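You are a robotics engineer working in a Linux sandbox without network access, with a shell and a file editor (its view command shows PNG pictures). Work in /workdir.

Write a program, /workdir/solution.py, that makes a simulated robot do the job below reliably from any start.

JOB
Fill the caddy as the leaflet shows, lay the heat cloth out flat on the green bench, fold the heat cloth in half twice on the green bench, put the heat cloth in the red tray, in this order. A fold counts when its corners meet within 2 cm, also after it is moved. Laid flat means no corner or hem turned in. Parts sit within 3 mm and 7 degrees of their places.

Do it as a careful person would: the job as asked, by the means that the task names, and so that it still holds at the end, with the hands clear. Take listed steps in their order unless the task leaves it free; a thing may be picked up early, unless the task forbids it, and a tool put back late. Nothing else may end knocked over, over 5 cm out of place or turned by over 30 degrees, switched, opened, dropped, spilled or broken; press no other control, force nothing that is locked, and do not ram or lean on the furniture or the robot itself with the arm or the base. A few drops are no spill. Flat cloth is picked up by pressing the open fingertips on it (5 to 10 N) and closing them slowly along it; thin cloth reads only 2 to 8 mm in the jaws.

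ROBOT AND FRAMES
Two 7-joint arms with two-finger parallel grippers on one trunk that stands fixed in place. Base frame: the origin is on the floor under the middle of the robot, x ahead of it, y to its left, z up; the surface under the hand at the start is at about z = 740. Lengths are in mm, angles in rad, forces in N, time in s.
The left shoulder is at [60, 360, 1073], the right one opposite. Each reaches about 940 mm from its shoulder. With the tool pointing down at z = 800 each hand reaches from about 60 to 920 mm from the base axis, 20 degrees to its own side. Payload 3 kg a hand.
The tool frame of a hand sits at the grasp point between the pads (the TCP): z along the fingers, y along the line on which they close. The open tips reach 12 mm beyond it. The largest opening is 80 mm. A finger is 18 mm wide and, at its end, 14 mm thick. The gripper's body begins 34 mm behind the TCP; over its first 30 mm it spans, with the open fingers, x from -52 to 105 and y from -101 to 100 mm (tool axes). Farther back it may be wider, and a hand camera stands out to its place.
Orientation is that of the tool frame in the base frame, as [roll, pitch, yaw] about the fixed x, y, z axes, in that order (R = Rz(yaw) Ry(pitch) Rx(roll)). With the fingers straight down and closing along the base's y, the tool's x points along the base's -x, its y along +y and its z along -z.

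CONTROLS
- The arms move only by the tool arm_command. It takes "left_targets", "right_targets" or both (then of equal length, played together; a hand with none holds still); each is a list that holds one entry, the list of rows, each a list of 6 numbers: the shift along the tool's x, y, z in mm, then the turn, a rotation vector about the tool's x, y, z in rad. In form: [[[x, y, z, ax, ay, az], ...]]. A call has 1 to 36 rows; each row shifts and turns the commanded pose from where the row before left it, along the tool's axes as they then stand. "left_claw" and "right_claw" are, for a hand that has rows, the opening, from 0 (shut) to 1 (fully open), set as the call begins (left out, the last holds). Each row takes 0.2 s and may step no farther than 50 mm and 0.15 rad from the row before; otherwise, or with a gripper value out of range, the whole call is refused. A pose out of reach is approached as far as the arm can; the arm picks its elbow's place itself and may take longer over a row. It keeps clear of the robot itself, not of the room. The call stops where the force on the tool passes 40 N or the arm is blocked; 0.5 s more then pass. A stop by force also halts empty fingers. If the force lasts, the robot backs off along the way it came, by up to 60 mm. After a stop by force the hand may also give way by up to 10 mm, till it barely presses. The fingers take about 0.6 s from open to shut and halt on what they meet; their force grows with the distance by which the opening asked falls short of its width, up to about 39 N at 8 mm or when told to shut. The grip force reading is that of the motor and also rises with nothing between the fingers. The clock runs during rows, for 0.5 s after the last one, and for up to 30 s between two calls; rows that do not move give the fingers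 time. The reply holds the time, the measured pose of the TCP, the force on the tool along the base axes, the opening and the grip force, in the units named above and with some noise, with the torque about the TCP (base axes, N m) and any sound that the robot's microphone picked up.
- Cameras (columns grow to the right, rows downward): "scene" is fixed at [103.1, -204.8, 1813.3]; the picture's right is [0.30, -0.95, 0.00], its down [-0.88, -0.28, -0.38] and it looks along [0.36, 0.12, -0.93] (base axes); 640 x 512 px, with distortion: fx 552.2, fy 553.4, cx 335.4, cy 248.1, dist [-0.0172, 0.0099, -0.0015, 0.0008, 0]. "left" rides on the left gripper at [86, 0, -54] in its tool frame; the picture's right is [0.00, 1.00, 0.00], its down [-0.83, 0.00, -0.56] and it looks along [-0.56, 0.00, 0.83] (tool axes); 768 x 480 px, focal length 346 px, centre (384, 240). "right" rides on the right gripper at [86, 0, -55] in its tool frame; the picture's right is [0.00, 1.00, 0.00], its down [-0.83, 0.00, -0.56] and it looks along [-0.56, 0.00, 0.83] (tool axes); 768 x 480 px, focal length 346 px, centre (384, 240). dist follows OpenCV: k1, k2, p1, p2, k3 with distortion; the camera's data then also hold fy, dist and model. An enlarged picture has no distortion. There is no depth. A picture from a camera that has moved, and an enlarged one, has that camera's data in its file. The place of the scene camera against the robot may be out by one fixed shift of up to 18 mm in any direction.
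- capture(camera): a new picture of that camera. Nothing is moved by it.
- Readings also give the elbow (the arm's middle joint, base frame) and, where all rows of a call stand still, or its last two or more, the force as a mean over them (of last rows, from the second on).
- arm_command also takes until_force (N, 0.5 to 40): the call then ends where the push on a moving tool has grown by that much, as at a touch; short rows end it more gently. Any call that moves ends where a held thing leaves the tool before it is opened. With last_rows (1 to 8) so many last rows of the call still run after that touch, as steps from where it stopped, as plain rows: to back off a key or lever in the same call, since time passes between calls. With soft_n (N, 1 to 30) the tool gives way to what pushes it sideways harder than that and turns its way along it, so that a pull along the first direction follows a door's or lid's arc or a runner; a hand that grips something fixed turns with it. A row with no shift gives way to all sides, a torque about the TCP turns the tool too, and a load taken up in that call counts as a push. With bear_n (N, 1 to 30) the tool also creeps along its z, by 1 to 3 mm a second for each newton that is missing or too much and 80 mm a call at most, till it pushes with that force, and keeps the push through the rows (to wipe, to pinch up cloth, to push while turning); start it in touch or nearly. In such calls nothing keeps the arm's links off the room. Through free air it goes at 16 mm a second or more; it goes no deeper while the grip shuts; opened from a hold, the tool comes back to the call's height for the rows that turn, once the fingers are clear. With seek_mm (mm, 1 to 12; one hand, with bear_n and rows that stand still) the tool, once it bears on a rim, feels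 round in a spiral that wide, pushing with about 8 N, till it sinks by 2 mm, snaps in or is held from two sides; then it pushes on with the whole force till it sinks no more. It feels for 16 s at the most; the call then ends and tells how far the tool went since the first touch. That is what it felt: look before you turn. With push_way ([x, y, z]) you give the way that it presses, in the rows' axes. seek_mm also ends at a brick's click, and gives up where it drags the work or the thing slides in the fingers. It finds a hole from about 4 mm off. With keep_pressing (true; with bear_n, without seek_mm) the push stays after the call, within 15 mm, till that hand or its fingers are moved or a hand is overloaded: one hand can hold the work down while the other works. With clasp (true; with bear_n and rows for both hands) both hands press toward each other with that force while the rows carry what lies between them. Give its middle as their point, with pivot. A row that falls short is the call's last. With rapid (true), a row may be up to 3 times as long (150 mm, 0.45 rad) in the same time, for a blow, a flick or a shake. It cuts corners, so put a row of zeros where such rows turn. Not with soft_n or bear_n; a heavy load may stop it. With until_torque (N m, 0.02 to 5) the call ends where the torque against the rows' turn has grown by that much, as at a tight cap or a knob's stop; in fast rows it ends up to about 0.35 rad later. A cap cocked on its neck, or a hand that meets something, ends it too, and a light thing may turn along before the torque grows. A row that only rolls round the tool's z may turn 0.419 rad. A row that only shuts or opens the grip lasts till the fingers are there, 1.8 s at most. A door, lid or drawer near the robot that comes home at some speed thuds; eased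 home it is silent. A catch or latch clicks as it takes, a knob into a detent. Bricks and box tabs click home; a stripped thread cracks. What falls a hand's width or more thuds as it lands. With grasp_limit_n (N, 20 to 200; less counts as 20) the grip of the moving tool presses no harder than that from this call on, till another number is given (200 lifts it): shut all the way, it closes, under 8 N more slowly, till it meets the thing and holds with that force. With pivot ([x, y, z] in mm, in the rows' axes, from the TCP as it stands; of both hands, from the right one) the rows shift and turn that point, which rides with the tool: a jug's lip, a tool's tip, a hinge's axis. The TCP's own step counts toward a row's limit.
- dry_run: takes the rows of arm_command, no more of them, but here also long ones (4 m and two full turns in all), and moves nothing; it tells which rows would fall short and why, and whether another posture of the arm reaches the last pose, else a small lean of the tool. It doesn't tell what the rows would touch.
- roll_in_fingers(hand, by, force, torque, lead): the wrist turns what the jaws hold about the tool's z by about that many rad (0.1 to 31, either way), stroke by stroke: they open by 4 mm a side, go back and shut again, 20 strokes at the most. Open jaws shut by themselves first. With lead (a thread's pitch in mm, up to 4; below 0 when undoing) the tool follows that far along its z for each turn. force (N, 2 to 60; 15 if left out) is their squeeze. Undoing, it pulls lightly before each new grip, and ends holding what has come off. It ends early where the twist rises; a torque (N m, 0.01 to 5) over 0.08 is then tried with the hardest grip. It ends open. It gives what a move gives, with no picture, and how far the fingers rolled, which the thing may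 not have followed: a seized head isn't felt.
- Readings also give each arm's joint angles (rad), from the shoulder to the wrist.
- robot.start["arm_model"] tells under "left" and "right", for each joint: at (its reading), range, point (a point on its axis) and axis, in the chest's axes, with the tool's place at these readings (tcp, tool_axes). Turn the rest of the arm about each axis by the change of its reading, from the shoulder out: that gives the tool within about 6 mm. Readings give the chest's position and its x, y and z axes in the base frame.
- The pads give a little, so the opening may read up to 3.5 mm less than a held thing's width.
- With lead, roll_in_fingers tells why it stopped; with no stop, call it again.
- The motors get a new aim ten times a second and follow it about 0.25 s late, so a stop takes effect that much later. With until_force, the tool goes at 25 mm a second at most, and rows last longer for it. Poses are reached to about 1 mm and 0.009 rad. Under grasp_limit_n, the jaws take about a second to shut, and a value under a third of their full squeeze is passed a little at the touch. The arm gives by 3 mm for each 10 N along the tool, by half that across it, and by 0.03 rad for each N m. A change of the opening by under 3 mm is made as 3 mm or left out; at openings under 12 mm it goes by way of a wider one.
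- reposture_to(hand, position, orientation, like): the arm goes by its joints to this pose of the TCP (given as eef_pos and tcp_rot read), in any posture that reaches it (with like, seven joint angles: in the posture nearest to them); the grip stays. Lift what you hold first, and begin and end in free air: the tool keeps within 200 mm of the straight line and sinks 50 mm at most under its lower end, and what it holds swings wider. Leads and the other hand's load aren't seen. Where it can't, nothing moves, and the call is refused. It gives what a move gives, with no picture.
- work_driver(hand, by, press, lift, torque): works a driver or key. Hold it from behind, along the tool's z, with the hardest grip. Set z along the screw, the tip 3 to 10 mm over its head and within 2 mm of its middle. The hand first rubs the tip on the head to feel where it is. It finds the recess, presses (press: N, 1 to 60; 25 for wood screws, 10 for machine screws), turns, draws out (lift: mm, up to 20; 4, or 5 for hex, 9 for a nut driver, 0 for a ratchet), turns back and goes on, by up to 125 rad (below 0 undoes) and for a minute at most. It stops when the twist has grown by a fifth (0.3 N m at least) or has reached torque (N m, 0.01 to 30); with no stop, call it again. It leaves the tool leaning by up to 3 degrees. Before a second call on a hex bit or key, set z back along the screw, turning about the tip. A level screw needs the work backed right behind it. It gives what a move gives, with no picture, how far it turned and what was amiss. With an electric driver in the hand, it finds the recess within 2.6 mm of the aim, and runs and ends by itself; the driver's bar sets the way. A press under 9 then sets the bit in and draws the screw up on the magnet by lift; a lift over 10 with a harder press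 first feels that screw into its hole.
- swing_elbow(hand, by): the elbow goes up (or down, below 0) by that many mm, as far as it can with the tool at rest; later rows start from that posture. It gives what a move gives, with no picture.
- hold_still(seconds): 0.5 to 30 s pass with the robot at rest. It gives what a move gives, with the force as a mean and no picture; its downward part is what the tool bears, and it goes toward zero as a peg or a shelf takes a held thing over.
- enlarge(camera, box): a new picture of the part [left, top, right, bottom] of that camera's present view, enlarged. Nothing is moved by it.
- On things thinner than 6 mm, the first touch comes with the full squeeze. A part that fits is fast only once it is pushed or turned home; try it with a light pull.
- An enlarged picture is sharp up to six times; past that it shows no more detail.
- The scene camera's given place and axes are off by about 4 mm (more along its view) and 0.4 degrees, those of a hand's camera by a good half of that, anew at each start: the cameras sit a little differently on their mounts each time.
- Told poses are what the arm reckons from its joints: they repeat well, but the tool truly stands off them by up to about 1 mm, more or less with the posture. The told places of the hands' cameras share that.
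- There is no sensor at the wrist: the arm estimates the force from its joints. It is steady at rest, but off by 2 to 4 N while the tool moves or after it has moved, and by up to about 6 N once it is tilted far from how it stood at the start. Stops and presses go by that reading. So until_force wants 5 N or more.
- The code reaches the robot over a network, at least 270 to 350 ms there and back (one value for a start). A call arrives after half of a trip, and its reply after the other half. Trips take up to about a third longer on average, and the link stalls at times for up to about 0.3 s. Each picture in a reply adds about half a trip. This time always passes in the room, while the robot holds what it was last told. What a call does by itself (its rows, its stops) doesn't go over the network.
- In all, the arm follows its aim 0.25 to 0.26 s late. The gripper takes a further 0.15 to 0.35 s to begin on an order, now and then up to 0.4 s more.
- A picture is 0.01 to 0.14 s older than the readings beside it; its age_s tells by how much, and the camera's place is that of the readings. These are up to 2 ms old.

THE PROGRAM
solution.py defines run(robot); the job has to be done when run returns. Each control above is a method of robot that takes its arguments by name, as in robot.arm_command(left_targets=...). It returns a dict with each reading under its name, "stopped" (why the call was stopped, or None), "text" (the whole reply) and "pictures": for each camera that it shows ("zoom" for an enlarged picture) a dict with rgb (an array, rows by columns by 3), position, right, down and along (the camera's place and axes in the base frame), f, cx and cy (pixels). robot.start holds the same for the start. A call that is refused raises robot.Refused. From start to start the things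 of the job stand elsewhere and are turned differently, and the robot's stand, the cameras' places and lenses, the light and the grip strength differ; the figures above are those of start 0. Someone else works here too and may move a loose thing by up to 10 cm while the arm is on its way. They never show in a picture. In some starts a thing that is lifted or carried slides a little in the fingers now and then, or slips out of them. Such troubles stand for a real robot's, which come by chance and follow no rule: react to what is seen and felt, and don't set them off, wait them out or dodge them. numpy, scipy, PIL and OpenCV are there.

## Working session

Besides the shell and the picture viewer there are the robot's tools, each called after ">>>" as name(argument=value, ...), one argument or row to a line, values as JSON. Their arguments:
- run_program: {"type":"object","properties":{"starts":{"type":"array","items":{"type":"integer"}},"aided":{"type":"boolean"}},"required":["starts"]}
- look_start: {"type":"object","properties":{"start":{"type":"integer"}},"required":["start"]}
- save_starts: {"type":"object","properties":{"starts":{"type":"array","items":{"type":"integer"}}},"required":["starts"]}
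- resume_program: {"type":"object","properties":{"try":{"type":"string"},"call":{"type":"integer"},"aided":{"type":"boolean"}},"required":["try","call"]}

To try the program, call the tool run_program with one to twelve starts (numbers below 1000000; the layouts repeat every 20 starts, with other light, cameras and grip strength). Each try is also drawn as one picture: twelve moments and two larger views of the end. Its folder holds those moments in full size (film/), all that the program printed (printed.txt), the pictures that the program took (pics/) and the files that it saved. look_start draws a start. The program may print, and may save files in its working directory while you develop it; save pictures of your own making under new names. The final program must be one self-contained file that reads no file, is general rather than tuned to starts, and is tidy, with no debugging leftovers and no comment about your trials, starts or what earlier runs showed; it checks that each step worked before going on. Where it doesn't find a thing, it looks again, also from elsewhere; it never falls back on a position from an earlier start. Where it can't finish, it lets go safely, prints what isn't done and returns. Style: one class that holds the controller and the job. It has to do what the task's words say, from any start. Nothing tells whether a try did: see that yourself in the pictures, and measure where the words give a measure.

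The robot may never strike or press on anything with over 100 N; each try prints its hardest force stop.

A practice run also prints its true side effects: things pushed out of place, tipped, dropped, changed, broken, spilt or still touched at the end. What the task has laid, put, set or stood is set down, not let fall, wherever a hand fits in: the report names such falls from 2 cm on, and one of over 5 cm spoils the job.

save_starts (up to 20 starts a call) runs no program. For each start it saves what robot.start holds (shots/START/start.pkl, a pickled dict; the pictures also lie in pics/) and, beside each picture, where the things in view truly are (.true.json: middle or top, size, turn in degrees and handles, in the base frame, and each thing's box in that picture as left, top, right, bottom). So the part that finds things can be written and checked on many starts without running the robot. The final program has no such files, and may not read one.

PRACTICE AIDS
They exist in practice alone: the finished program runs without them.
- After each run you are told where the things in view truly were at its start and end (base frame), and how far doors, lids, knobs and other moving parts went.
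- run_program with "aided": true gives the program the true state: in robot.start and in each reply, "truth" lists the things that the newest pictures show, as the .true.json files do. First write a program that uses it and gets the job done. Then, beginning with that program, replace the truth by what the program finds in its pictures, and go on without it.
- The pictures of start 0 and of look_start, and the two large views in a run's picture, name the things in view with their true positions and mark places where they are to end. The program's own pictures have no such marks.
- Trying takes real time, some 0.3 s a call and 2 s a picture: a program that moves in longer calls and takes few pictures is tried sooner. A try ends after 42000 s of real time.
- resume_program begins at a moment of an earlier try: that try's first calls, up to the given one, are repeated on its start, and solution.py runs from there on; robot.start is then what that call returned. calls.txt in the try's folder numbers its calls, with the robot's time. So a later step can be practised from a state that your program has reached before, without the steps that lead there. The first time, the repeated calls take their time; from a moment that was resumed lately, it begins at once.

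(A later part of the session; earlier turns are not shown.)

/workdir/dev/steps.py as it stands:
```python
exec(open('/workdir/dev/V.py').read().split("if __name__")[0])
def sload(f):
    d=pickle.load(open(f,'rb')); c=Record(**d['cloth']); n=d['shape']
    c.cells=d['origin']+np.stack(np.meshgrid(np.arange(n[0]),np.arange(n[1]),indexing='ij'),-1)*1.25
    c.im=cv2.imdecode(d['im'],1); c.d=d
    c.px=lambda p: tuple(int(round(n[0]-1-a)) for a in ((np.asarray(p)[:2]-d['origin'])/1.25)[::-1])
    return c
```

```bash
cd /workdir && cat build.sh dev/hooks.py dev/run_all.py src/final/run.py dev/S2.sh
```

```text
#!/bin/bash
# build.sh [dev-run-file]
cd /workdir
if [ -n "$1" ]; then cat src/*.py dev/hooks.py dev/$1.py > solution.py
else cat src/*.py src/final/run.py | grep -vE '^\s*(self\.(note|show|stack|report)\(|save_state\(|cloth\.views = )' | sed 's/for attempt in range/for _ in range/' > solution.py; fi
python -m py_compile solution.py && wc -l solution.py


# ---- dev hooks (not in the final file)
import os, pickle, time, traceback
np.set_printoptions(precision=2, suppress=True, linewidth=200)
def _note(self, *a):
    with open('log.txt', 'a') as f: f.write(f"[{self.readings['t']:.0f}] " + ' '.join(str(np.round(x, 2) if isinstance(x, (float, np.floating)) else x) for x in a).replace('array', '').replace('np.float64', '') + '\n')
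Job.note = _note
def _trace(name, show=lambda s, r, a: ''):
    f = getattr(Job, name)
    def g(self, *a, **k):
        r = f(self, *a, **k); t = show(self, r, a)
        if t is not None: self.note(name, t)
        return r
    setattr(Job, name, g)
def _odd(s, r, a):
    extra = [l for l in s.readings['text'].split('\n') if not l.startswith(('t:', 'left_', 'right_', 'stops so far', 'chest', 'left joints', 'right joints'))]
    if r is False and 'as much as was asked' not in str(extra): return (extra, [(h, s.pose(h).round(), np.atleast_2d(a[0][h])[-1].round()) for h in a[0]])
_trace('move', _odd)
_trace('can_follow', lambda s, r, a: None if r else 'no')
_trace('reset_posture')
_look = Job.look
def _keep(self, hand, *a, **k):
    v = _look(self, hand, *a, **k); self.nv = getattr(self, 'nv', 0) + 1
    os.makedirs('views', exist_ok=True)
    pickle.dump(dict(png=cv2.imencode('.png', v.rgb.astype(np.uint8))[1], hand=hand, told=v.told, focal=v.focal, centre=v.centre, cast=v.cast, err=self.cameras[hand].error,
                     pose=self.pose(hand), poses={h: self.pose(h) for h in SHOULDERS}, width=self.width(hand), t=self.readings['t'], truth=getattr(self.robot, 'last_truth', None),
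                     known={k: getattr(self, k, None) for k in ('caddy', 'leaflet', 'bench', 'tray')}), open(f'views/{self.nv:03d}.pkl', 'wb'))
    return v
Job.look = _keep
class Spy:
    def __init__(s, robot): s.r = robot; s.last_truth = None; s.Refused = robot.Refused; s.start = robot.start
    def __getattr__(s, n):
        f = getattr(s.r, n)
        def g(**k):
            r = f(**k)
            if n in ('capture', 'enlarge') and r.get('truth') is not None: s.last_truth = r['truth']
            return r
        return g
def ortho(cloth):
    pts = at(cloth.cells, BENCH + np.where(cloth.mask, cv2.GaussianBlur(cloth.heights, (0, 0), 2), 1.5))
    v = cloth.views[-1]; im = sample(v, v.rgb, pts); free = sample(v, v.free, pts) > 0.99
    for v in cloth.views[:-1]:
        im[~free] = sample(v, v.rgb, pts)[~free]; free |= sample(v, v.free, pts) > 0.99
    im = im * 170 / np.percentile(im[cloth.mask].max(-1), 80)
    return np.ascontiguousarray(np.clip(im, 0, 255).astype(np.uint8)[::-1, ::-1])
def _show(self, cloth, plan, tag=''):
    os.makedirs('steps', exist_ok=True); self.ns = getattr(self, 'ns', 0) + 1
    im = ortho(cloth); n = im.shape[0]
    px = lambda p: tuple(int(round(n - 1 - a)) for a in ((np.asarray(p)[:2] - cloth.cells[0, 0]) / 1.25)[::-1])
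    truth = [t for t in (getattr(self.robot, 'last_truth', None) or []) if 'own_corners' in t]
    pickle.dump(dict(cloth={k: v for k, v in vars(cloth).items() if k not in ('views', 'cells')}, origin=cloth.cells[0, 0], shape=cloth.cells.shape, im=cv2.imencode('.jpg', im, [1, 95])[1], truth=truth and truth[0],
                     plan=plan, view=self.nv, t=self.readings['t'], known={k: getattr(self, k, None) for k in ('caddy', 'leaflet', 'bench', 'tray', 'square')}), open(f'steps/{self.ns:02d}.pkl', 'wb'))
    for t in truth:
        for i, c in enumerate(t['own_corners']): cv2.circle(im, px(c), 3, (0, 255, 255), -1); cv2.putText(im, str(i), px(np.array(c[:2]) + (4, -4)), 0, 0.6, (0, 255, 255), 2)
    for hand, p in (plan.pinches.items() if plan else []):
        d = across(heading(p.along)) * p.opening / 2
        cv2.line(im, px(p.place - d), px(p.place + d), (255, 0, 255) if hand == 'left' else (255, 255, 0), 2)
    if hasattr(plan, 'track'):
        cv2.arrowedLine(im, px(plan.track[0]), px(plan.track[-1]), (255, 0, 255) if plan.hand == 'left' else (255, 255, 0), 2)
        for h, p in plan.pinches.items(): cv2.circle(im, px(p.place), 6, (255, 0, 255) if h == 'left' else (255, 255, 0), 1)
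    cv2.putText(im, f"{self.ns} t{self.readings['t']:.0f} {cloth.share:.2f} {tag}", (4, 20), 0, 0.7, (255, 255, 255), 2)
    cv2.imwrite(f'steps/{self.ns:02d}.png', im[..., ::-1])
    self.note('STEP', self.ns, truth and np.round(truth[0]['own_corners']).tolist(), plan and {h: (p.round(), round(plan.pinches[h].opening)) for h, p in plan.poses.items()})
Job.show = _show
def save_state(job): pickle.dump({k: v for k, v in vars(job).items() if k not in ('robot', 'readings')}, open('state.pkl', 'wb'))
def restore(robot, src):
    job = Job(Spy(robot)); n = os.getcwd().split('start')[-1]
    vars(job).update(pickle.load(open(f'/workdir/runs/{src}_start{n}/state.pkl', 'rb'))); job.nv = job.ns = 0; job.parking['right'][1] = max(job.tray[1] - 60, -480)
    return job
def guarded(job, f):
    try: f(job)
    except Unfinished as e: job.note('UNFINISHED', e)
    except Exception: job.note(traceback.format_exc()); print('CRASH')
    job.note('end')
def corners_now(job):
    job.robot.capture(camera='left')
    t = [t for t in job.robot.last_truth if 'own_corners' in t]
    return np.array(t[0]['own_corners']) if t else None
_trace('grip', lambda s, r, a: (s.readings['stopped'], [(h, s.pose(h)[:3], s.force(h), s.width(h)) for h in a[0]]) if s.readings['stopped'] else None)
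def _truth(self):
    t = [t for t in (self.robot.capture(camera='scene').get('truth') or []) if 'own_corners' in t] if self.robot.start.get('truth') else []
    if not t: return None
    c = np.array(t[0]['own_corners']); d = sorted(round(float(norm(a - b))) for a, b in combinations(c, 2))
    if d[-1] < 120 or d[1] < 60: return (c - c[0] * (1, 1, 0) - (0, 0, 741)).astype(int).tolist() if d[-1] < 120 else '', d[-1:] if d[-1] < 120 else d[:2]
    return c.astype(int).tolist(), d
Job.truth = _truth
def _c4(self):
    t = [t for t in (self.robot.capture(camera='scene').get('truth') or []) if 'own_corners' in t] if self.robot.start.get('truth') else []
    return np.array(t[0]['own_corners']) if t else None
def _mark(self, name, direction, plan=None):
    X = _c4(self); self.qplan = plan; self.draws = 0
    if X is not None: setattr(self, name, set(np.argsort(X[:, :2] @ heading(direction))[2:].tolist())); return getattr(self, name)
Job.mark = _mark
def _stack(self, aside):
    plan = self.qplan; X = _c4(self); self.draws = getattr(self, 'draws', 0) + 1
    if X is None: return
    I, B, A = self.inner, self.lower, {0, 1, 2, 3}
    try: order = [list(s)[0] for s in ((A - I) & B, I & B, I - B, A - I - B)]
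    except IndexError: order = [0, 1, 2, 3]
    h, = plan.poses; X = X[order]; self.D = max(norm(a - b) for a, b in combinations(X, 2)); z = X[:, 2] - 741; X = X - X[1]
    a, tw = plan.place[2], plan.twist; self.D2 = max(norm((a - b)[:2]) for a, b in combinations(X, 2))
    self.note('stack', aside, round(tw), (-X[:, :2] @ heading(a + tw)).round().astype(int), (-X[:, :2] @ heading(a - tw)).round().astype(int), z.astype(int), round(self.D), round(self.D2), self.width(h))
Job.stack = _stack
def _elbow(s, r, a):
    low = [(h, np.round(s.readings[h + '_elbow']), s.pose(h).round()) for h in a[0] if s.readings.get(h + '_elbow', [0, 0, 1e4])[2] < 1150]
    if low and s.readings['t'] > getattr(s, 'te', 0): s.te = s.readings['t'] + 30; return 'ELBOW', low
_trace('move', _elbow)
def _report(self, cloth, length, crease):
    corners, tips, _ = find_corners(cloth); sides = np.sort(side_lengths(corners))
    self.note('FOLDED', length, is_oblong(cloth, length), sides.round(), [c.height for c in loose_corners(cloth, crease)], self.truth()); self.show(cloth, None, f'{sides.round()}')
Job.report = _report

LIMIT = 2000
_see = Job.see_cloth
def _limited(self, place):
    if self.readings['t'] > LIMIT + getattr(self, 'grace', 0): raise Unfinished('dev time limit')
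    return _see(self, place)
Job.see_cloth = _limited
_fs = Job.fold_and_stow
def _graced(self, cloth):
    self.grace = 500; r = _fs(self, cloth); self.grace = 0; return r
Job.fold_and_stow = _graced
def body(job):
    try:
        job.fill_caddy(); save_state(job); job.note('CADDY DONE')
        job.tidy_cloth(); job.note('ALL DONE')
    finally: job.clear_hands()
def run(robot): guarded(Job(Spy(robot)), body)

    def work(self):
        """Do the steps of the job in their order. If one fails, say what is left undone."""
        steps = {'fill the caddy': self.fill_caddy, 'lay out, fold and put away the cloth': self.tidy_cloth}
        try:
            for name, step in list(steps.items()):
                step()
                del steps[name]
        except (Unfinished, self.robot.Refused) as trouble:
            print(f'Not done: {"; ".join(steps)} ({trouble}).')
        finally:
            try:
                self.clear_hands()
            except (Unfinished, self.robot.Refused) as trouble:
                print(f'Not done: clear the hands ({trouble}).')


def run(robot):
    Job(robot).work()
#!/bin/bash
# S2.sh RUN : one compact line per start
for d in /workdir/runs/$1_start*; do python - $d <<'P'
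import sys,re
L=open(sys.argv[1]+'/log.txt').read().split('\n'); o=[]
for l in L:
    m=re.match(r'\[(\d+)\] (\S+) ?(.*)',l)
    if not m: continue
    t,k,r=m.groups()
    if k=='CADDY': o.append(f'C{t}')
    elif k=='ATTEMPT': o.append(f'|{t}:')
    elif k=='kinds': o.append('h'+''.join(x[0] for x in re.findall(r"'(corner|hem)'",r)))
    elif k=='rubbed': o.append('r')
    elif k=='cloth' and ')' in r:
        s=float(re.findall(r'([\d.]+)\)\)$',r)[0]) if re.findall(r'([\d.]+)\)\)$',r) else 0
        if 0.6<s<0.9 or (s<=0.6 and not(0.49<s<0.56 or 0.24<s<0.29)): o.append(f'{s:.1f}'[1:])
    elif k=='FOLDED': o.append(('H' if r.startswith('330') else 'Q')+('+' if 'True' in r else '-')+(re.findall(r'(\d+)\]\)$',r) or ['?'])[0])
    elif k=='move' and 'passed its limit' in r: o.append('!'+re.search(r'at (\d+) N',r)[1]+'N')
    elif k=='move' and 'ELBOW' not in r: o.append('!slip' if 'left the tool' in r else '!stop')
    elif k=='ALL': o.append(f'DONE{t}')
    elif k=='UNFINISHED': o.append('UNF '+r)
    elif k=='Traceback': o.append('CRASH')
print(sys.argv[1].split('start')[-1],' '.join(o))
P
done
```

```bash
cd /workdir && cat src/35_cloth_plans.py
```

```text
# ---------------------------------------------------------------- planning for the cloth
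# A pinch has a place, an opening, and the direction along which it raises a ridge of cloth.

FINGERTIP = np.array([0.0, 0.0, 12.0])
HANG = 1120.0   # height from which the cloth hangs free
INSET = 25.0    # how far from a corner the fingers take a hem
STAND = 160.0   # x of the front of the robot's own stand


def hem_pinch(cloth, hold, side):
    """The pinch that takes a hold by its hem ahead (side 1) or back (-1). It is worth more on flat cloth.

    One fingertip stands on the bench, and the other draws the hem up against it.
    """
    hem = hold.hems[int(side < 0)]
    inward = across(hem) * side
    place = hold.place + hem * (hold.angle < 125) * (INSET + max(90 - hold.angle, 0) / 3)
    edge = (cloth.outline - place) @ np.transpose([hem, inward])
    place = place + inward * (15 + 22 * hold.deep + edge[(np.abs(edge) < (11, 6)).all(1), 1].min(initial=0))
    under = place + grid((-7, -7), (8, 30), 7).reshape(-1, 2) @ [hem, inward]
    heights = np.where(value_at(cloth, cloth.mask, under) > 0.5, value_at(cloth, cloth.heights, under), 25)
    return Record(place=place, along=bearing(hem), opening=39, roll=0.0 if hold.deep else 2.0 * side, kind='corner' if hold.angle < 125 else 'hem',
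                  worth=hold.worth * np.interp(np.percentile(heights, 70), (5, 12, 25), (1, 0.7, 0.3)))


def hand_points(pose):
    """Points on the bulky parts of a hand."""
    body = [(x, y, -z) for x in (-27, 27) for y in range(-100, 101, 25) for z in (35, 100)]
    rest = [(x, 0, -z) for x in (-52, 106) for z in (48, 100)] + [(*point, -180) for point in ring(58, 12)[0]]
    return pose[:3] + orientation(pose).apply(body + rest)


def hands_apart(rows):
    """Whether the hands keep clear of each other in each row of their poses."""
    return all(clearance(one, 80, hand_points(other))[0] > 18 for row in rows for one, other in combinations(row, 2))


def bench_poses(hand, place, yaw, roll, opening, points, liked=0.0):
    """The poses with the fingertips on the bench that are in reach and clear, with their costs.

    The best, with room and near the pitch that is liked, come first.
    """
    poses = np.array([
        pose_with(FINGERTIP, at(place, BENCH + np.abs(np.sin(np.radians([pitch, roll]))) @ (9, opening / 2 + 12)),
                  tool_pose(place, 0, yaw, pitch, roll)) for pitch in (0, -8, 8, -16, 16, -24, 24, 32)])
    poses = poses[np.maximum(strain(hand, poses), strain(hand, raised(poses, 900))) < 0]
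    rooms = clearance(poses, opening, points[norm(points[:, :2] - place) < 300], closing=True) if len(poses) else []
    return sorted(((pose, 0.25 * abs(pose[4] - liked) + 0.7 * max(15 - room, 0))
                   for pose, room in zip(poses, rooms) if room > 5), key=lambda each: each[1])


def bench_pose(*arguments):
    """The best of these poses, or None, with its cost."""
    return next(iter(bench_poses(*arguments)), (None, np.inf))


def air_pose(hand, place, height, yaw, wish=(0, 0)):
    """A pose in the air, with its pitch and roll as near to a wish as the arm's reach allows."""
    leans = sorted(product(range(-40, 41, 10), repeat=2), key=lambda lean: np.hypot(*lean))
    poses = np.array([tool_pose(place, height, yaw, *np.add(wish, lean)) for lean in leans])
    return poses[np.maximum(strain(hand, poses), 0).argmin()]


def room_along(path, opening, points):
    """How near the hand comes to any of the points on its way through the poses."""
    return clearance(np.linspace(path[:-1], path[1:], 8).reshape(-1, 6), opening, points).min()


def laying_path(hand, place, yaw, back, height, points, pitch=0.0):
    """The slanting way on which a hand lays hanging cloth down at a place, or None if it has no room.

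    It is shallow at first, so that the lower hem trails by the time that it touches.
    """
    for end, _ in bench_poses(hand, place, yaw, 0, 40, points, pitch):
        path = np.array([air_pose(hand, place + back * share, 765 + (height - 765) * rise, yaw, end[4:])
                         for share, rise in ((1, 1), (0.88, 0.96), (0.75, 0.83), (0.5, 0.55), (0.25, 0.27))]
                        + [end + np.r_[10 * unit(back), 13, 0, 0, 0], end + (0, 0, 5, 0, 0, 0)])
        if room_along(np.vstack([path, raised(end, 900)]), 36, points) > 10:
            return path
    return None


def facing(station):
    """The poses of hands that face each other at a station: (x, y, height, direction, distance).

    When they are close together, their wrists lean apart.
    """
    x, y, height, angle, span = station
    lean = (np.interp(span, (170, 260), (-12, 0)), 0)
    return {hand: air_pose(hand, (x, y) - heading(angle + yaw) * span / 2, height, angle + yaw, lean)
            for hand, yaw in OUTWARD.items()}


def station_of(poses):
    left, right = poses['left'], poses['right']
    return np.r_[(left + right)[:3] / 2, wrap(bearing(left - right) - 90), norm((left - right)[:2])]


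def swinging_paths(poses, stations):
    """The ways of both hands from their poses through stations. They come to face each other by the first."""
    stations = np.vstack([station_of(poses), stations])
    paths = {hand: [pose] for hand, pose in poses.items()}
    for index, (start, end) in enumerate(zip(stations, stations[1:])):
        count = int(max(norm(end[:3] - start[:3]) / 90, abs(end[3] - start[3]) / 15)) + 1
        for share in np.arange(1, count + 1) / count:
            for hand, pose in facing(start + (end - start) * share).items():
                if index == 0:
                    pose[3:] += (1 - share) * (poses[hand] - facing(start)[hand])[3:]
                paths[hand].append(pose)
    return {hand: np.array(path) for hand, path in paths.items()}


def lifting_paths(poses, square):
    """The ways on which one or both hands lift the cloth from their pinches, till it hangs over the work square."""
    poses = {hand: raised(pose, max(pose[2], 860)) for hand, pose in poses.items()}
    if len(poses) == 1:
        return {hand: np.array([pose, air_pose(hand, (pose[:2] + square[:2]) / 2, 1100, pose[3]),
                                air_pose(hand, square[:2], 1200, square[2])]) for hand, pose in poses.items()}
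    *middle, _, angle, span = station_of(poses)
    span = min(span, max(span - 20, 150))
    return swinging_paths(poses, [(*(middle + square[:2]) / 2, 1050, angle, span), (*square[:2], HANG, square[2], span)])


def pinch_plans(pinches, points):
    """Ways to make one or two pinches, best first: the pose of each hand, its pinch, and a cost."""
    plans = []
    for hands in (['left', 'right'], ['right', 'left']):
        held = dict(zip(hands, pinches))
        if len(held) == 2 and unit(held['left'].place - held['right'].place)[1] < -0.1:
            continue
        options = []
        for hand, pinch in held.items():
            other = held.get(OTHER[hand])
            line = bearing(other.place - pinch.place) if other else pinch.along
            natural = OUTWARD[hand] + wrap(line - OUTWARD[hand]) + wrap(pinch.along - line)
            options.append([
                [(pose, cost + 0.08 * abs(turn) * bool(other) + 4 * (wrap(line - OUTWARD[hand] + 20) / 90) ** 2)
                 for pose, cost in bench_poses(hand, pinch.place, natural + turn, pinch.roll * (-1 if turn else 1),
                                               pinch.opening, points)] for turn in (0, -180, 180)])
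        for leans in product(*options):
            for choice in sorted(product(*leans), key=lambda choice: sum(cost for _, cost in choice)):
                poses, costs = zip(*choice)
                if len(poses) == 1 or clearance(poses[0], 80, hand_points(poses[1]))[0] > 20:
                    plans.append(Record(poses=dict(zip(hands, poses)), pinches=held, cost=sum(costs)))
                    break
    return sorted(plans, key=lambda plan: plan.cost)


def spreading_plans(cloth, holds, square, points):
    """Ways to take the cloth by two holds that seem to be on one hem, or else by one hold, best first."""
    firsts, seconds = ([(hold, hem_pinch(cloth, hold, side)) for hold in holds] for side in (1, -1))
    choices = [(pinch.worth - 1, [pinch]) for _, pinch in firsts + seconds]
    for (first, one), (second, other) in product(firsts, seconds):
        hem, span = (second.along - first.along) % (2.0 * len(cloth.outline)), norm(second.place - first.place)
        if hem < CLOTH + 50 and norm(other.place - one.place) > 135:
            choices.append((one.worth + other.worth + np.interp(hem / span, (1.3, 1.8), (0.8, 0)) - (first.vain and second.vain)
                            + np.interp(span, (150, 230, 305, 318, 342, 360), (0, 0.2, 0.25, 0.45, 0.45, -0.4)), [one, other]))
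    choices.sort(key=lambda choice: -choice[0])
    for first in range(0, len(choices), 8):
        plans = [(plan.cost - 70 * worth, plan) for worth, pinches in choices[first:first + 8]
                 for plan in pinch_plans(pinches, points)[:3]]
        for _, plan in sorted(plans, key=lambda each: each[0])[:6]:
            yield Record(**vars(plan), paths=lifting_paths(plan.poses, square))


def pat(ahead, rise):
    """Stations (ahead, rise) at which shut fingertips come down gently to a rise and stay there a while."""
    return [(ahead, rise + more) for more in (2, 1.1, 0.4, 0, 0, 0)]


def track(place, way, stations):
    """The points, with their heights over the bench, of stations (ahead, rise) from a place on."""
    return np.array([np.r_[place + way * ahead, rise] for ahead, rise in stations])


def stroking(flaw):
    """The track of shut fingertips that opens what is turned in on top: a light stroke that lingers on its crease."""
    creases = [spot for spot in (-24, -15, -6, 3, 12) if min(flaw.lack, 20) - 30 < spot < flaw.lack - 3]
    pats = [station for spot in creases for station in pat(spot, 1.4) + [(spot, 3.4)]]
    return track(flaw.place, flaw.way, [(-flaw.lack - 30, 3.4)] + pats + [(flaw.lack + 14, 3.4)])


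def pressing(flaw):
    """The track of shut fingertips that draws out a tent or a pleat, which would roll under if stroked.

    The ridge of a tent is pressed inward and down, first beside the flaw, where it is more open.
    """
    if flaw.lack >= 20:
        return track(flaw.place, flaw.way, [(-20, 12)] + pat(-20, 0.5) + [(min(flaw.lack, 40) - 18, 0.5)])
    ridge, height = min(1.2 * flaw.lack - 18, 0), max(flaw.height, 8)
    press = [(ridge, height + 6), (ridge - 1, height), (0.3 * ridge - 12, 0.55 * height)] + pat(-17, 0.7)
    pull = [(flaw.lack * share - 17, 0.9) for share in (0.25, 0.5, 0.75, 1, 1, 1)]
    return np.vstack([track(flaw.place + flaw.hem * 24, flaw.way, press + [(-17, height + 6)]),
                      track(flaw.place, flaw.way, press + pull)])


def rubbing_plans(cloth, spots, way, points):
    """Ways to lead shut fingertips along a track, best first. Where it can, the other hand pins an open cloth."""
    inside = cloth.cells[grown(cloth.mask, -20)]
    pins = [(inside[norm(inside - spots[0, :2] + turned(way, turn) * distance).argmin()], abs(turn) / 5)
            for turn, distance in product((0, -35, 35), (170, 230)) if cloth.share > 0.7]
    plans = []
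    for pin, cost in pins + [(None, 100)]:
        tips = [Record(place=spot, along=bearing(way * side), opening=0, roll=0.0, kind='rub')
                for spot, side in ((spots[-1, :2], -1), (pin, 1)) if spot is not None]
        for plan in pinch_plans(tips, points)[:3]:
            plan.hand, *others = plan.poses
            plan.track = plan.poses[plan.hand] + np.pad(spots - at(spots[-1], 0), ((0, 0), (0, 3)))
            start = plan.poses[plan.hand] = plan.track[0] + (0, 0, 1.2, 0, 0, 0)
            plan.cost += cost
            if clearance(start, 0, points)[0] > 5 and all(
                    clearance(start, 0, hand_points(plan.poses[other]))[0] > 20 for other in others):
                plans.append(plan)
    return sorted(plans, key=lambda plan: plan.cost)


def halving_paths(poses, place):
    """Each hand's way to lift the cloth, lay it at a pose, and press the new crease forward and flat.

    The way down is shallow at first, so that the hems trail, and then drags the layers no more.
    """
    stations = [(-240, 196), (-240, 171), (-82, 110), (-38, 60), (-7, 20), (0, 7),
                (2, 26), (4, 18), (11, 13), (16, 8), (19, 2), (19, 2), (19, 2), (19, 9)]
    left, right = poses['left'], poses['right']
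    middle, turn = (left + right)[:2] / 2, wrap(place[2] + 90 - bearing(left - right), 180)
    return {hand: np.array([pose + (0, 0, 196, 0, 0, 0)] + [
        np.r_[placed((65 + ahead, 0), place) + turned(pose[:2] - middle, turn), pose[2:] + (rise, turn, 0, 0)]
        for ahead, rise in stations]) for hand, pose in poses.items()}


def ridge_pinch(middle, inward):
    """The pinch that raises a ridge square to a hem."""
    return Record(place=middle + inward * 15, along=bearing(inward), kind='fold', opening=45, roll=0.0)


def halving_plans(middles, held, room_at, points):
    """Ways to pinch both ends of a middle line of the flat cloth and lay it folded at a place, best first.

    The half toward the way held, whose hem the fingers have bent down, is best on top.
    """
    area = np.vstack([ring(1.0, 40, square=True)[0], (0, 0)]) * (CLOTH / 4 + 45, CLOTH / 2) - (45, 0)
    plans = [plan for ends in (middles[::2], middles[1::2])
             for plan in pinch_plans([ridge_pinch(end, unit(other - end)) for end, other in (ends, ends[::-1])], points)]
    for plan in sorted(plans, key=lambda plan: plan.cost):
        facing_angle = bearing(plan.poses['left'] - plan.poses['right']) - 90
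        sides = (0, 180) if heading(facing_angle) @ held < 0.5 else (180, 0)
        angles = facing_angle + np.add.outer(sides, (0, -20, 20, -45, 45, -70, 70, 90)).ravel()
        ways = ((place, halving_paths(plan.poses, place)) for place in resting_places(room_at, area, angles, (500, -70)))
        free = ((place, paths) for place, paths in ways if all(
            strain(hand, path).max() < 0 and room_along(path[2:7], 40, points) > 10 for hand, path in paths.items()))
        for place, paths in islice(free, 4):
            turn = wrap(place[2] - facing_angle, 180)
            yield Record(**vars(plan), place=place, paths=paths, turn=turn, below=place[2] - turn)


def drawing_track(edge, descent, run, turn):
    """Stations (x, y, rise, direction, tilt) that draw a hanging cloth up over the bench's edge at a pose.

    After a descent (ahead, rise, tilt) they run across the bench and turn, with the cloth trailing like a cart.
    """
    skew, turns = 55 * np.sign(turn), np.linspace(0, turn, 8)
    arc = (run, 0) - 183 * np.sign(turn) * across(heading(skew + turns) - heading(skew))
    stations = np.array([(ahead, 0, rise, 0, tilt) for ahead, rise, tilt in descent + [(140, 16, 0)]]
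                        + [(*place, 28, angle, 0) for place, angle in zip(arc, turns)]
                        + [(*arc[-1] + heading(turn) * 6, 27, turn, 0)])
    return np.column_stack([placed(stations[:, :2], edge), stations[:, 2:] + (0, edge[2], 0)])


def drawing_tracks(bench, tray, room_at):
    """Tracks over an edge of the bench that end with the cloth pointing at the tray, with their costs.

    Where the robot's stand leaves no room at the front edge, they go over the right one.
    There the hand tilts, so as to reach out under the hand rail.
    """
    front, right = bench.min(0)
    if front - STAND > 100:
        out = -min(60, (front - STAND) / 2)
        descent = [(out, 265, 0), (out, 31, 0), (out + 15, 16, 0), (20, 16, 0)]
        tracks = [(-0.05 * beside - 0.5 * turn - 0.3 * run, drawing_track((front, tray[1] + beside, 0), descent, run, -turn))
                  for beside, turn in ((400, 70), (370, 70), (345, 65), (330, 60), (315, 55), (300, 50)) for run in (325, 295, 265)]
    else:
        descent = [(130, 265, 0), (50, 255, 80), (-58, 240, 80), (-58, 178, 80), (-100, 140, 60), (-80, 80, 38),
                   (-45, 35, 24), (-10, 22, 18), (50, 16, 0)]
        tracks = [(-0.1 * behind - 0.5 * turn - 0.1 * run, drawing_track((tray[0] + behind, right, 90), descent, run, turn))
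                  for behind in (320, 290, 260) for run, turn in ((505, 110), (470, 110), (450, 100), (420, 90))]
    diamond = turned(ring(CLOTH / 4, 16, square=True)[0], 45) - (100, 0)
    return [(cost + max(10 - min(room_at(placed(diamond, pose)).min() for pose in track[-10:, [0, 1, 3]]), 0), track)
            for cost, track in tracks]


def drawing(track, yaw, side, lean):
    """The poses of a hand along a track, and those that then bend the held corner up into a fin.

    The new crease faces a twist to the left of the way, and for the fin the hand turns to that.
    """
    end, angle, twist = track[-1, :2], track[-1, 3], 45 * side * np.sign(yaw)
    leans = Rotation.from_euler('YZY', [(tilt, yaw, (45 - lean) * side) for tilt in track[:, 4]], degrees=True)
    lay = np.array([pose_with(FINGERTIP, at(place, BENCH + rise), tool_pose(place, 0, *angles + (direction, 0, 0)))
                    for (*place, rise, direction, _), angles in zip(track, leans.as_euler('ZYX', degrees=True))])
    bend = np.array([pose_with(FINGERTIP, at(end + heading(angle + twist) * ahead, BENCH + rise),
                               lay[-1] + np.r_[0, 0, 0, twist, -45 * side, 0] * share)
                     for ahead, rise, share in ((4, 17, 0.25), (8, 10.4, 0.5), (8, 9.4, 0.75), (8, 8.4, 1), (5, 7.4, 1))])
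    return Record(lay=lay, bend=bend, twist=twist, place=np.r_[end - heading(angle) * 88, angle])


def quartering_plans(middle, inward, tracks, points):
    """Ways for the right hand to take a halved cloth by the middle of its crease and lead it along a track, best first.

    The hand begins with a lean away from the cloth, and turns by 45 degrees as it rises. So the cloth hangs flat,
    folded again, with all its corners lowest. Drawn over an edge, its layers stay taut and do not shift on each other.
    """
    spot, plans = middle + inward * 17, []
    for lean, side, turns in product((22, 11, 33, 0), (1, -1), (-360, 0, 360)):
        pinch = pose_with(FINGERTIP, at(spot, BENCH + 3.4), tool_pose(spot, 0, bearing(inward * side) + turns, -lean * side))
        lift = pinch + [np.r_[inward * 30, 120, 0, 10 * side, 0], np.r_[inward * 140, 265, 0, 45 * side, 0]]
        if strain('right', np.vstack([pinch, raised(pinch, 900), lift])).max() > 0 or clearance(pinch, 42, points)[0] < 8:
            continue
        for (cost, track), yaw in product(tracks, (-90, 90)):
            way = drawing(track, yaw, side, lean)
            path = np.vstack([lift, way.lay, way.bend])
            slack = -strain('right', np.vstack([pinch, path])).max()
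            cost += abs(way.lay[0, 3] - pinch[3]) / 20 + 2 * abs(lean - 22) - min(slack, 40) / 2 + 20 * side
            if slack > 0:
                plans.append(Record(**vars(way), poses={'right': pinch}, paths={'right': path}, cost=cost,
                                    pinches={'right': Record(place=spot, along=bearing(inward), opening=42)}))
    return (plan for plan in sorted(plans, key=lambda plan: plan.cost)
            if room_along(np.vstack([plan.lay[-12:], plan.bend[1::3]]), 30, points) > 10)


def stowing_path(grip, angle, tray):
    """The way on which a hand draws the folded cloth, whose diagonal has an angle, square into the tray.

    The cloth trails like a cart, and the hand turns with it. It never hangs, so its layers stay together.
    """
    knots = np.repeat(grip[:2] + grid((-240, -240), (241, 241), 20).reshape(-1, 2), 4, 0)
    corners = tray[2] + np.resize([-135, -45, 45, 135], len(knots))
    shares = np.linspace(0, 1, 21)[:, None, None]
    points = (1 - shares) ** 2 * grip[:2] + 2 * shares * (1 - shares) * knots + shares ** 2 * (tray[:2] + heading(corners) * 80)
    steps, turns, skews = np.diff(points, axis=0), [0 * corners], []
    for step in steps:
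        skews.append(wrap(bearing(step.T) - angle - turns[-1]))
        turns.append(turns[-1] + np.degrees(np.sin(np.radians(skews[-1])) * norm(step) / 150))
    rises = np.minimum(3 + norm(points - grip[:2]), 60)
    paths = grip + np.dstack([points - grip[:2], rises, turns, 0 * points])
    costs = (np.abs(wrap(angle + turns[-1] - corners)) + 0.15 * np.abs(skews).max(0) + 0.02 * norm(steps).sum(0)
             + np.maximum(strain('right', paths.reshape(-1, 6)), 0).reshape(rises.shape).max(0))
    path = paths[1:, costs.argmin()]
    return np.vstack([path, path[-1] + np.r_[heading(corners[costs.argmin()]) * 22, -54, 0, 0, 0]])


def stowing_plans(foot, outward, angle, tray):
    """Ways for the right hand to take the folded cloth by a fin, and to draw it into the tray, best first."""
    plans = []
    for turn in range(-450, 451, 180):
        grip = tool_pose(foot, BENCH + 17.5, bearing(outward) + turn)
        start, path = grip + np.r_[outward * 12, -1.5, 0, 0, 0], stowing_path(grip, angle, tray)
        if clearance(start, 36, tray_points(tray))[0] > 2:
            plans.append(Record(poses={'right': start}, paths={'right': path}, grip=grip,
                                pinches={'right': Record(place=foot, along=bearing(outward) + 90, opening=36)},
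                                cost=strain('right', path).max() + 0.3 * np.abs(path[:, 3] - 45).max()))
    return sorted(plans, key=lambda plan: plan.cost)[:2]


def resting_places(room_at, area, angles, wish):
    """Poses near a wish at which the points of an area have room, best first; early angles are liked better."""
    centres = grid((310, -330), (800, 200), 20).reshape(-1, 2)
    found = []
    for rank, angle in enumerate(angles):
        room = room_at(centres[:, None] + turned(area, angle)).min(1)
        costs = 0.1 * norm(centres - wish) + 2 * rank + np.interp(room, (-200, 15, 35, 70), (700, 40, 8, 0))
        found += [(cost, np.append(centre, angle)) for cost, centre in zip(costs, centres)]
    return [pose for _, pose in sorted(found, key=lambda each: each[0])[:250]]


def work_square(room_at, points):
    """The pose at which the spread cloth has most room while both hands reach its corners."""
    centres = grid((330, -330), (800, 200), 10).reshape(-1, 2)
    area = np.vstack([ring(1.0, 56, square=True)[0], grid((-1, -1), (1.1, 1.1), 0.4).reshape(-1, 2)]) * CLOTH / 2
    spots = {hand: np.array([(-1, y), (1, y)]) * (CLOTH / 2 - INSET) for hand, y in (('left', 1), ('right', -1))}
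    found = []
    for angle in range(-30, 31, 5):
        room = room_at(centres[:, None] + turned(area, angle)).min(1)
        cost = 0.2 * abs(angle) + np.interp(room, (-200, 15, 35, 70), (700, 25, 5, 0))
        for hand, corners in spots.items():
            level = norm(centres[:, None] + turned(corners, angle) - SHOULDERS[hand][:2])
            cost += 0.15 * np.maximum(level.max(1) - 680, 0) + 0.15 * np.maximum(350 - level.min(1), 0)
        found += [(cost[index], np.append(centres[index], angle)) for index in np.argsort(cost)[:40]]

    def full_cost(candidate):
        cost, pose = candidate
        return cost + sum(min(bench_pose(hand, place, OUTWARD[hand] + pose[2], 0, 40, points)[1], 40)
                          for hand, corners in spots.items() for place in placed(corners, pose))

    return min(sorted(found, key=lambda candidate: candidate[0])[:200], key=full_cost)[1]
```

```bash
cd /workdir && cat src/60_cloth.py
```

```text
    # ------------------------------------------------------------ handling the cloth

    def free_room(self, cells):
        """How far places are from the things on the bench and from its edge."""
        return np.minimum(self.room_at(cells), -gap(self.bench, cells))

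    def spot_cloth(self):
        """The rough place of the cloth, from wide views."""
        cells = grid((150, -700), (1000, 700), 5)
        views = [self.look_from(place, 1230) for place in ((520, 150), (520, -80))]
        for view, thing in product(views, self.things()):
            hide(view, thing)
        mask = largest(heap(views, cells, self.bench))
        return cells[mask].mean(0) if mask.any() else self.tray[:2]

    def see_tray(self):
        """Measure the tray's place again, with the right camera; at first also that end of the bench."""
        views = [self.look_from(self.tray[:2] + shift, 1230, hand='right') for shift in ((30, 250), (30, 0))]
        if self.tray_home is None:
            self.cameras['right'].cast = views[0].cast = views[1].cast = colour_cast(views)
            self.bench = box((0, 0, 0), (self.bench[:, 0].min(), find_bench(views)[:, 1].min()), self.bench.max(0))
        self.tray = find_tray(views, self.bench)

    def align_camera(self, hand):
        """Correct the place of a hand's camera, by looking down at the bench both ways round."""
        place = (SHOULDERS[hand][:2] + (420, 0)) * (1, 0.45)
        yaw = bearing(place - SHOULDERS[hand][:2])
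        views = [self.look_from(place, 1230, 34, yaw + turn, hand=hand) for turn in (90, -90)]
        shift = mounting_shift(views, grid(place - 300, place + 300, 1.5))
        self.note('aligned', hand, shift)
        self.cameras[hand].error[:2] += shift

    def viewer(self, place):
        """The hand whose camera looks best at a place."""
        return 'left' if norm(place - self.tray[:2]) > 170 else 'right'

    def see_cloth(self, place):
        """The cloth from three places above it. Follows it if it is not where it was expected."""
        for _ in range(4):
            hand = self.viewer(place)
            yaw = LOOKING[hand]
            views = [self.look_from(place + turned(offset, yaw), 1230, pitch, yaw, at(place, BENCH), 255, hand)
                     for *offset, pitch in ((150, -115, 46), (150, 115, 46), (20, 0, 34))]
            for view, thing in product(views, self.things()):
                hide(view, thing)
            cells = grid(place - 260, place + 260, 1.25)
            cloth = find_cloth(views, cells, gap(self.bench, cells) < -3)
            self.note('cloth', cloth and (cloth.centre, cloth.share))
            if cloth is None:
                place = self.spot_cloth()
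                continue
            cloth.views = views
            middle = (cloth.outline.min(0) + cloth.outline.max(0)) / 2
            if norm(middle - place) < 20 or norm(cloth.outline - place).max() < 250:
                break
            place = middle
        if cloth is None:
            raise Unfinished('the cloth was not found')
        return cloth

    def has_cloth(self, hand):
        return 0.9 < self.width(hand) < 13

    def approach(self, plans):
        """Bring the open hands over the pinches of the first plan that the arms can follow.

        Gives that plan, with the hands' way back.
        """
        for hand in SHOULDERS:
            self.park(hand)
        for plan in plans:
            paths = {hand: self.way(hand, self.pose(hand), raised(pose, 880), 960) for hand, pose in plan.poses.items()}
            rows, onward = self.steps(paths, 40), getattr(plan, 'paths', plan.poses)
            if hands_apart(rows) and self.can_follow(
                    {hand: np.vstack([paths[hand], pose, onward[hand]]) for hand, pose in plan.poses.items()}):
                plan.back = dict(zip(paths, self.steps(paths, 48)[::-1].swapaxes(0, 1)))
                if self.move(paths, opening={hand: pinch.opening for hand, pinch in plan.pinches.items()}, rest=1):
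                    return plan
                for hand in SHOULDERS:
                    self.park(hand)
        return None

    def touch(self, poses, heights):
        """Lower hands over the cloth's heights to their poses on the bench, the last bit slowly."""
        def above(rises):
            return {hand: [pose + (0, 0, rise, 0, 0, 0) for rise in rises(hand)] for hand, pose in poses.items()}

        if not self.move(above(lambda hand: [8 + heights[hand]]), step=15):
            return False
        self.move(above(lambda hand: [4, 2.8, 1.8, 0.8, 0, -0.6, -1.2]), step=4, until_force=25)
        return True

    def pinch(self, poses, heights, force=7):
        """Raise a ridge of cloth between the pressed fingertips, ease off and shut them on it.

        Gives the hands that then hold it.
        """
        if not self.touch(poses, heights):
            return []
        self.grip(poses, None, rows=3, bear_n=force)
        pressed = {hand: self.pose(hand) for hand in poses}
        self.grip(poses, np.clip(0.42 * min(map(self.width, poses)), 14, 20), rows=2, bear_n=force)
        rise = 2.0 if self.readings['stopped'] else 2 + 0.3 * force  # a stop takes the give out of the arms
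        self.move({hand: pose + (0, 0, rise, 0, 0, 0) for hand, pose in pressed.items()}, step=4, rest=2)
        self.shut(poses)
        return [hand for hand in poses if self.has_cloth(hand)]

    def shut(self, hands):
        """Shut the fingers. Those that halt with little force get a new start."""
        for last in (False, False, True):
            self.grip(hands, 0, rows=2)
            self.note('pinch', [(h, self.pose(h)[2].round(1), self.width(h), self.readings[h + '_finger_force']) for h in hands])
            hands = [hand for hand in hands if self.readings[hand + '_finger_force'] < 9]
            if last or not hands:
                break
            self.grip(hands, 13, rows=2)

    def undo_pinch(self, poses, opening):
        """Open the fingers and lift them a little. A ridge that they held is drawn flat again."""
        holding = {hand: pose for hand, pose in poses.items() if self.has_cloth(hand)}
        if holding:
            self.grip(holding, 14, rows=2)
            self.touch(holding, dict.fromkeys(holding, 0))
            self.grip(holding, None, rows=3, bear_n=7)
            self.grip(holding, opening, rows=2, bear_n=7)
        self.move({hand: self.pose(hand) + (0, 0, 20, 0, 0, 0) for hand in poses}, step=6)
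        self.grip(poses, opening, rows=3)

    def release(self, hands, opening=36):
        """Let go of the cloth and rise from it slowly."""
        self.grip(hands, opening, rows=2)
        self.rise(hands)

    def rise(self, hands):
        self.move({hand: [self.pose(hand) + (0, 0, 15, 0, 0, 0)] for hand in hands}, step=5)
        self.move({hand: [raised(self.pose(hand), 900)] for hand in hands}, step=22)

    def lift_cloth(self, paths):
        """Lift the cloth along the paths, slowly at first. False if it was lost or the way was barred."""
        return (self.move({hand: path[0] for hand, path in paths.items()}, step=22)
                and self.move({hand: path[1:] for hand, path in paths.items()}, rest=1)
                and all(map(self.has_cloth, paths)))

    def lay_with_both(self, way, flip):
        """Stretch the cloth that hangs from both hands, and lay it on the work square along a way (1 or -1)."""
        def swing(place, height, span):
            return swinging_paths(self.poses(), [(*place, height, turn, span)])

        middle, turn = self.square[:2], self.square[2]
        loose = self.move(swing(middle, HANG, CLOTH - 2 * INSET + 8), step=2.5, until_force=6)
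        span = station_of(self.poses())[4] - (0 if loose else 12)
        self.note('taut', span, [(self.width(h), self.force(h)) for h in SHOULDERS])
        if not all(map(self.has_cloth, SHOULDERS)):
            return
        hem = across(heading(turn)) * np.linspace(-CLOTH / 2, CLOTH / 2, 11)[:, None]
        for side, reach, aside, most in product((way, -way), range(125 if flip else 147, 0, -12), (0, -20), (430, 380)):
            ahead = heading(turn) * side
            end = placed((reach * side, aside), self.square)
            run = next((run for run in range(most, 330, -10) if self.room_at(end - ahead * run + hem).min() > 5), 330)
            start = swing(end - ahead * run, HANG - 15, span)
            paths = {hand: laying_path(hand, pose[:2], pose[3], -ahead * run, 1066, self.obstacles(), pose[4] * (span < 260))
                     for hand, pose in facing((*end, 900, turn, span)).items()}
            if all(path is not None for path in paths.values()) and self.can_follow(
                    {hand: np.vstack([start[hand], path]) for hand, path in paths.items()}):
                self.note('lay', side, reach, run, aside)
                if self.move(start, step=30):
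                    self.lay(paths)
                return

    def lay(self, paths):
        """Let the hanging cloth come to rest at the start of the paths, lay it down along them, and let go."""
        if (self.move({hand: path[0] for hand, path in paths.items()}, step=30, rest=3)
                and self.move({hand: path[1:3] for hand, path in paths.items()}, step=20)
                and self.move({hand: path[3:-1] for hand, path in paths.items()})):
            self.move({hand: path[-1] for hand, path in paths.items()}, step=10)
            self.note('laid', [self.width(h) for h in paths])
            self.release(list(paths))

    def lay_with_one(self, hand):
        """Lift the cloth by one point and lay it across the work square. If that fails, let it sink there."""
        self.park(OTHER[hand])
        self.lift_cloth(lifting_paths({hand: self.pose(hand)}, self.square))
        middle, angles = self.square[:2], self.square[2] + np.array([45, -45, 20, -20, 0]) * (1 if hand == 'left' else -1)
        paths = (laying_path(hand, middle + heading(angle) * reach, angle, -400 * heading(angle), 1200, self.obstacles())
                 for reach in range(190, 0, -30) for angle in angles)
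        for path in islice((path for path in paths if path is not None and self.can_follow({hand: path})), 1):
            self.lay({hand: path})
        if self.has_cloth(hand):
            self.note('SINK')
            self.travel(hand, air_pose(hand, middle, BENCH + 50, self.pose(hand)[3]), 1000)
            self.release([hand])

    def put_cloth_down(self):
        """If the cloth is still held, lay it out with one hand."""
        holding = list(filter(self.has_cloth, SHOULDERS))
        if holding:
            self.grip(holding, 0, rows=2)
            self.grip([OTHER[holding[-1]]], 50, rows=2)
            self.lay_with_one(holding[-1])

    def rub(self, cloth, spots, way):
        """Lead shut fingertips along a track over the cloth."""
        plan = self.approach(rubbing_plans(cloth, spots, way, self.obstacles()))
        if plan is None:
            return
        self.show(cloth, plan, 'rub')
        if self.touch(plan.poses, dict.fromkeys(plan.poses, 4)):
            self.move({plan.hand: plan.track}, step=4, until_force=25)
            self.note('rubstop', self.readings['stopped'])
        self.rise(plan.poses)
        self.move(plan.back)
        self.note('rubbed', self.truth())

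    def relay(self, cloth, holds, flip=False):
        """Take the cloth by one or two of its holds and lay it out, turned over if asked.

        Gives the pinches by which it was held, or None if it was left as it lay, since one missed.
        """
        for hold in holds:
            hold.worth *= 0.6 ** sum(norm(hold.place - spot) < 45 for spot in self.avoided)
            hold.vain = cloth.share < 0.7 and any(norm(hold.place - spot) < 55 for spot in self.released)
        plan = self.approach(spreading_plans(cloth, holds, self.square, self.obstacles()))
        if plan is None:
            raise Unfinished('the cloth is out of reach')
        self.show(cloth, plan, ('FLIP ' if flip else '') + ' '.join(f'{p.kind[:2]}{p.worth:.1f}' for h, p in sorted(plan.pinches.items())))
        self.note('kinds', {hand: pinch.kind for hand, pinch in plan.pinches.items()})
        hands = self.pinch(plan.poses, {hand: 0.6 * height_near(cloth, pose[:2], 25) for hand, pose in plan.poses.items()})
        if len(hands) < len(plan.poses) and not (hands and len(self.avoided) > 3):
            self.avoided += [pinch.place for hand, pinch in plan.pinches.items() if hand not in hands]
            self.undo_pinch(plan.poses, 36)
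            self.rise(plan.poses)
            self.move(plan.back)
            return None
        if len(hands) == 2 and self.lift_cloth(plan.paths):
            *middle, _, angle, _ = station_of(plan.poses)
            self.lay_with_both(1 if ((middle - cloth.centre) @ heading(angle) > 0) != flip else -1, flip)
        self.put_cloth_down()
        self.released = [self.pose(hand)[:2] for hand in hands]
        self.avoided = [self.pose(hand)[:2] for hand in hands if plan.pinches[hand].kind == 'hem']
        return plan.pinches

    def unfold(self, place, spread):
        """Open a fold that went wrong and lies at a pose, by the top layer.

        It is taken farthest from the crease, or at most a spread nearer.
        """
        self.make_room()
        cloth = self.see_cloth(place[:2])
        holds = find_holds(cloth, deep=True)
        depths = [hold.place @ heading(place[2]) + 15 * (hold.angle > 125) for hold in holds]
        with suppress(Unfinished):
            self.relay(cloth, [hold for hold, depth in zip(holds, depths) if depth < min(depths) + spread])

    def spread_cloth(self):
        """Lay the cloth out and rub it smooth till it lies flat.

        It is held by ever better holds, and at last by two corners. Where that opens nothing, two layers may
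        have been held, and the next holds are deep. A steep tent is pressed open. What is turned in underneath is
        left to trail once more; if it stays, the cloth is laid the other side up, where it can be stroked open.
        """
        def tries(flaw):
            return [old for old in rubbed if norm(flaw.place - old.place) < 30 and flaw.way @ old.way > 0.3
                    and max(flaw.lack, flaw.height) > 0.7 * max(old.lack, old.height)]

        def chances(flaw):
            if not flipped and (flat and flaw.lack < 7 and flaw.height < 14 if flaw.tent else flaw.height < 9):
                return 0
            return 1 if flat or flaw.lack < 5 else 3 if flaw.height > 11 else 2

        place, rubbed, hung, share, flip, flipped = self.spot_cloth(), [], 0, 0, False, False
        for _ in range(80):
            cloth = self.see_cloth(place)
            place, flaws = cloth.centre, find_flaws(cloth)
            self.note('flaws', is_flat(cloth), [(f.place.round(), round(f.lack), round(f.height), round(f.thickness), 'T' * bool(f.tent), len(tries(f))) for f in flaws])
            worst = max(flaws, key=lambda flaw: flaw.lack, default=None)
            lack = worst.lack if worst else 0
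            nearly = cloth.share > 0.8 and lack < 75
            flat = is_flat(cloth) and lack < 13 and all(flaw.height < 25 for flaw in flaws)
            due = [flaw for flaw in flaws if len(tries(flaw)) < chances(flaw)]
            if nearly and due and len(rubbed) < 12 and (hung or flat):
                flaw = min(due, key=lambda flaw: len(tries(flaw)))
                flaw.stroked = not tries(flaw)[-1].stroked if tries(flaw) and flipped else flip or not flaw.tent
                self.rub(cloth, stroking(flaw) if flaw.stroked else pressing(flaw), flaw.way)
                rubbed.append(flaw)
            elif flat:
                self.show(cloth, None, 'FLAT')
                return cloth
            else:
                pressed_in = bool(worst and tries(worst) and (lack < 30 or worst.height < 12))
                flip = nearly and hung + pressed_in > 1
                deep = abs(cloth.share - share) < 0.04 and share < 0.7
                holds = find_holds(cloth, deep)
                for hold in holds:
                    hold.worth *= 0.75 if nearly and lack > 9 and (hold.place - worst.place) @ worst.way > -60 else 1
                pinches = self.relay(cloth, holds, flip)
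                if pinches:
                    corners = [pinch.place for pinch in pinches.values() if pinch.kind == 'corner']
                    wide = len(corners) == 2 and norm(corners[0] - corners[1]) > 245 and cloth.share > 0.45
                    place, rubbed, hung = self.square[:2], [], 1 if flip else hung + (wide and not deep or nearly)
                    share, flipped = 0 if deep else cloth.share, flipped or flip
        raise Unfinished('the cloth could not be laid flat')
```

```bash
cd /workdir && (sed 's/^LIMIT = 2000/LIMIT = 1300; DRAWS = (0, 0, 0, np.inf)/' dev/run_all.py > dev/run_draws.py) && sed -i 's/^LIMIT = 2000/LIMIT = 2000; DRAWS = (15, 17, np.inf)/' dev/run_all.py && ./build.sh run_draws && grep -n "halving_plans\|drawing_tracks" dev/smoke.py; B=run_draws Q=1 timeout 500 python dev/smoke.py $(cat dev/layout_runs.txt) 2>&1 | cut -c1-150 | tail -22
```

```text
2497 solution.py
2497 solution.py
start240 [ 437. -486.    0.] sq [ 490. -190.   20.] half [510. -70.  18.] q (array([ 522., -287.,  200.]), 45, ('r', 22, array([ 722., -588.]), -173))
start221 [ 542. -435.    0.] sq [530.  10.   0.] half [570. -70.  -2.] q (array([ 617., -168.,  -70.]), -45, ('r', 22, array([260., -40.]), -185)) [  
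start242 [ 590. -336.    0.] sq [570.   0.   0.] half [610. -70.  -2.] q (array([667., -69., -70.]), -45, ('r', 22, array([310.,  59.]), -170)) [  -5.
start243 [ 440. -333.    0.] sq [520. -60.   0.] half [490. -70.  -2.] q (array([ 555., -134.,  200.]), 45, ('r', 22, array([ 755., -435.]), -177)) [ 
start244 [ 539. -438.    0.] sq [ 540. -190.    5.] half [ 570. -150.    3.] q (array([ 617., -171.,  -70.]), -45, ('r', 22, array([260., -43.]), -184
start205 [ 539. -384.    0.] sq [ 530. -130.    5.] half [ 570. -150.  -15.] q (array([ 624., -161.,  -65.]), -45, ('r', 22, array([265., -44.]), -174
start226 [ 488. -381.    0.] sq [ 530. -130.    5.] half [530. -90.   3.] q (array([ 572., -114.,  -70.]), -45, ('r', 22, array([218.,  14.]), -188)) 
start247 [ 440. -432.    0.] sq [ 520. -150.   15.] half [ 510. -150.   13.] q (array([ 555., -233.,  200.]), 45, ('r', 22, array([ 755., -534.]), -17
start208 [ 539. -282.    0.] sq [550. -20.   0.] half [570. -10.  -2.] q (array([622., -15., -70.]), -45, ('r', 22, array([265., 113.]), -176)) [  -6.
start209 [ 587. -336.    0.] sq [570.   0.   0.] half [610. -70.  -2.] q (array([667., -69., -70.]), -45, ('r', 22, array([310.,  59.]), -170)) [  -4.
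start230 [ 437. -384.    0.] sq [ 530. -110.    0.] half [510. -90.  -2.] q (array([ 552., -185.,  200.]), 45, ('r', 22, array([ 752., -486.]), -177))
start231 [ 491. -333.    0.] sq [530. -70.   0.] half [510. -70.  -2.] q (array([567., -66., -70.]), -45, ('r', 22, array([215.,  62.]), -188)) [  -5.
start252 [ 491. -336.    0.] sq [ 460. -110.    0.] half [490. -70.  -2.] q (array([562., -99., -70.]), -45, ('r', 22, array([212.,  29.]), -186)) [  
start233 [ 440. -435.    0.] sq [ 480. -140.   20.] half [ 530. -190.   -0.] q (array([ 555., -236.,  200.]), 45, ('r', 22, array([ 755., -537.]), -17
start234 [ 542. -387.    0.] sq [530. -80.   0.] half [570. -90.  -2.] q (array([ 622., -120.,  -70.]), -45, ('r', 22, array([265.,   8.]), -188)) [  
start235 [ 440. -333.    0.] sq [520. -90.   0.] half [510. -70.  -2.] q (array([ 555., -134.,  200.]), 45, ('r', 22, array([ 755., -435.]), -177)) [ 
start176 [ 542. -384.    0.] sq [ 530. -100.    0.] half [ 570. -110.   -2.] q (array([ 617., -117.,  -70.]), -45, ('r', 22, array([260.,  11.]), -188
start257 [ 542. -384.    0.] sq [ 540. -150.    0.] half [ 550. -150.   -2.] q (array([ 620., -165.,  -60.]), -45, ('r', 22, array([260., -59.]), -169
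start258 [ 491. -336.    0.] sq [ 510. -110.    0.] half [510. -90.  -2.] q (array([562., -99., -70.]), -45, ('r', 22, array([212.,  29.]), -186)) [  
start259 [ 590. -384.    0.] sq [580.   0.   0.] half [630. -70.  -2.] q (array([ 672., -117.,  -70.]), -45, ('r', 11, array([315.,   9.]), -158)) [  
```

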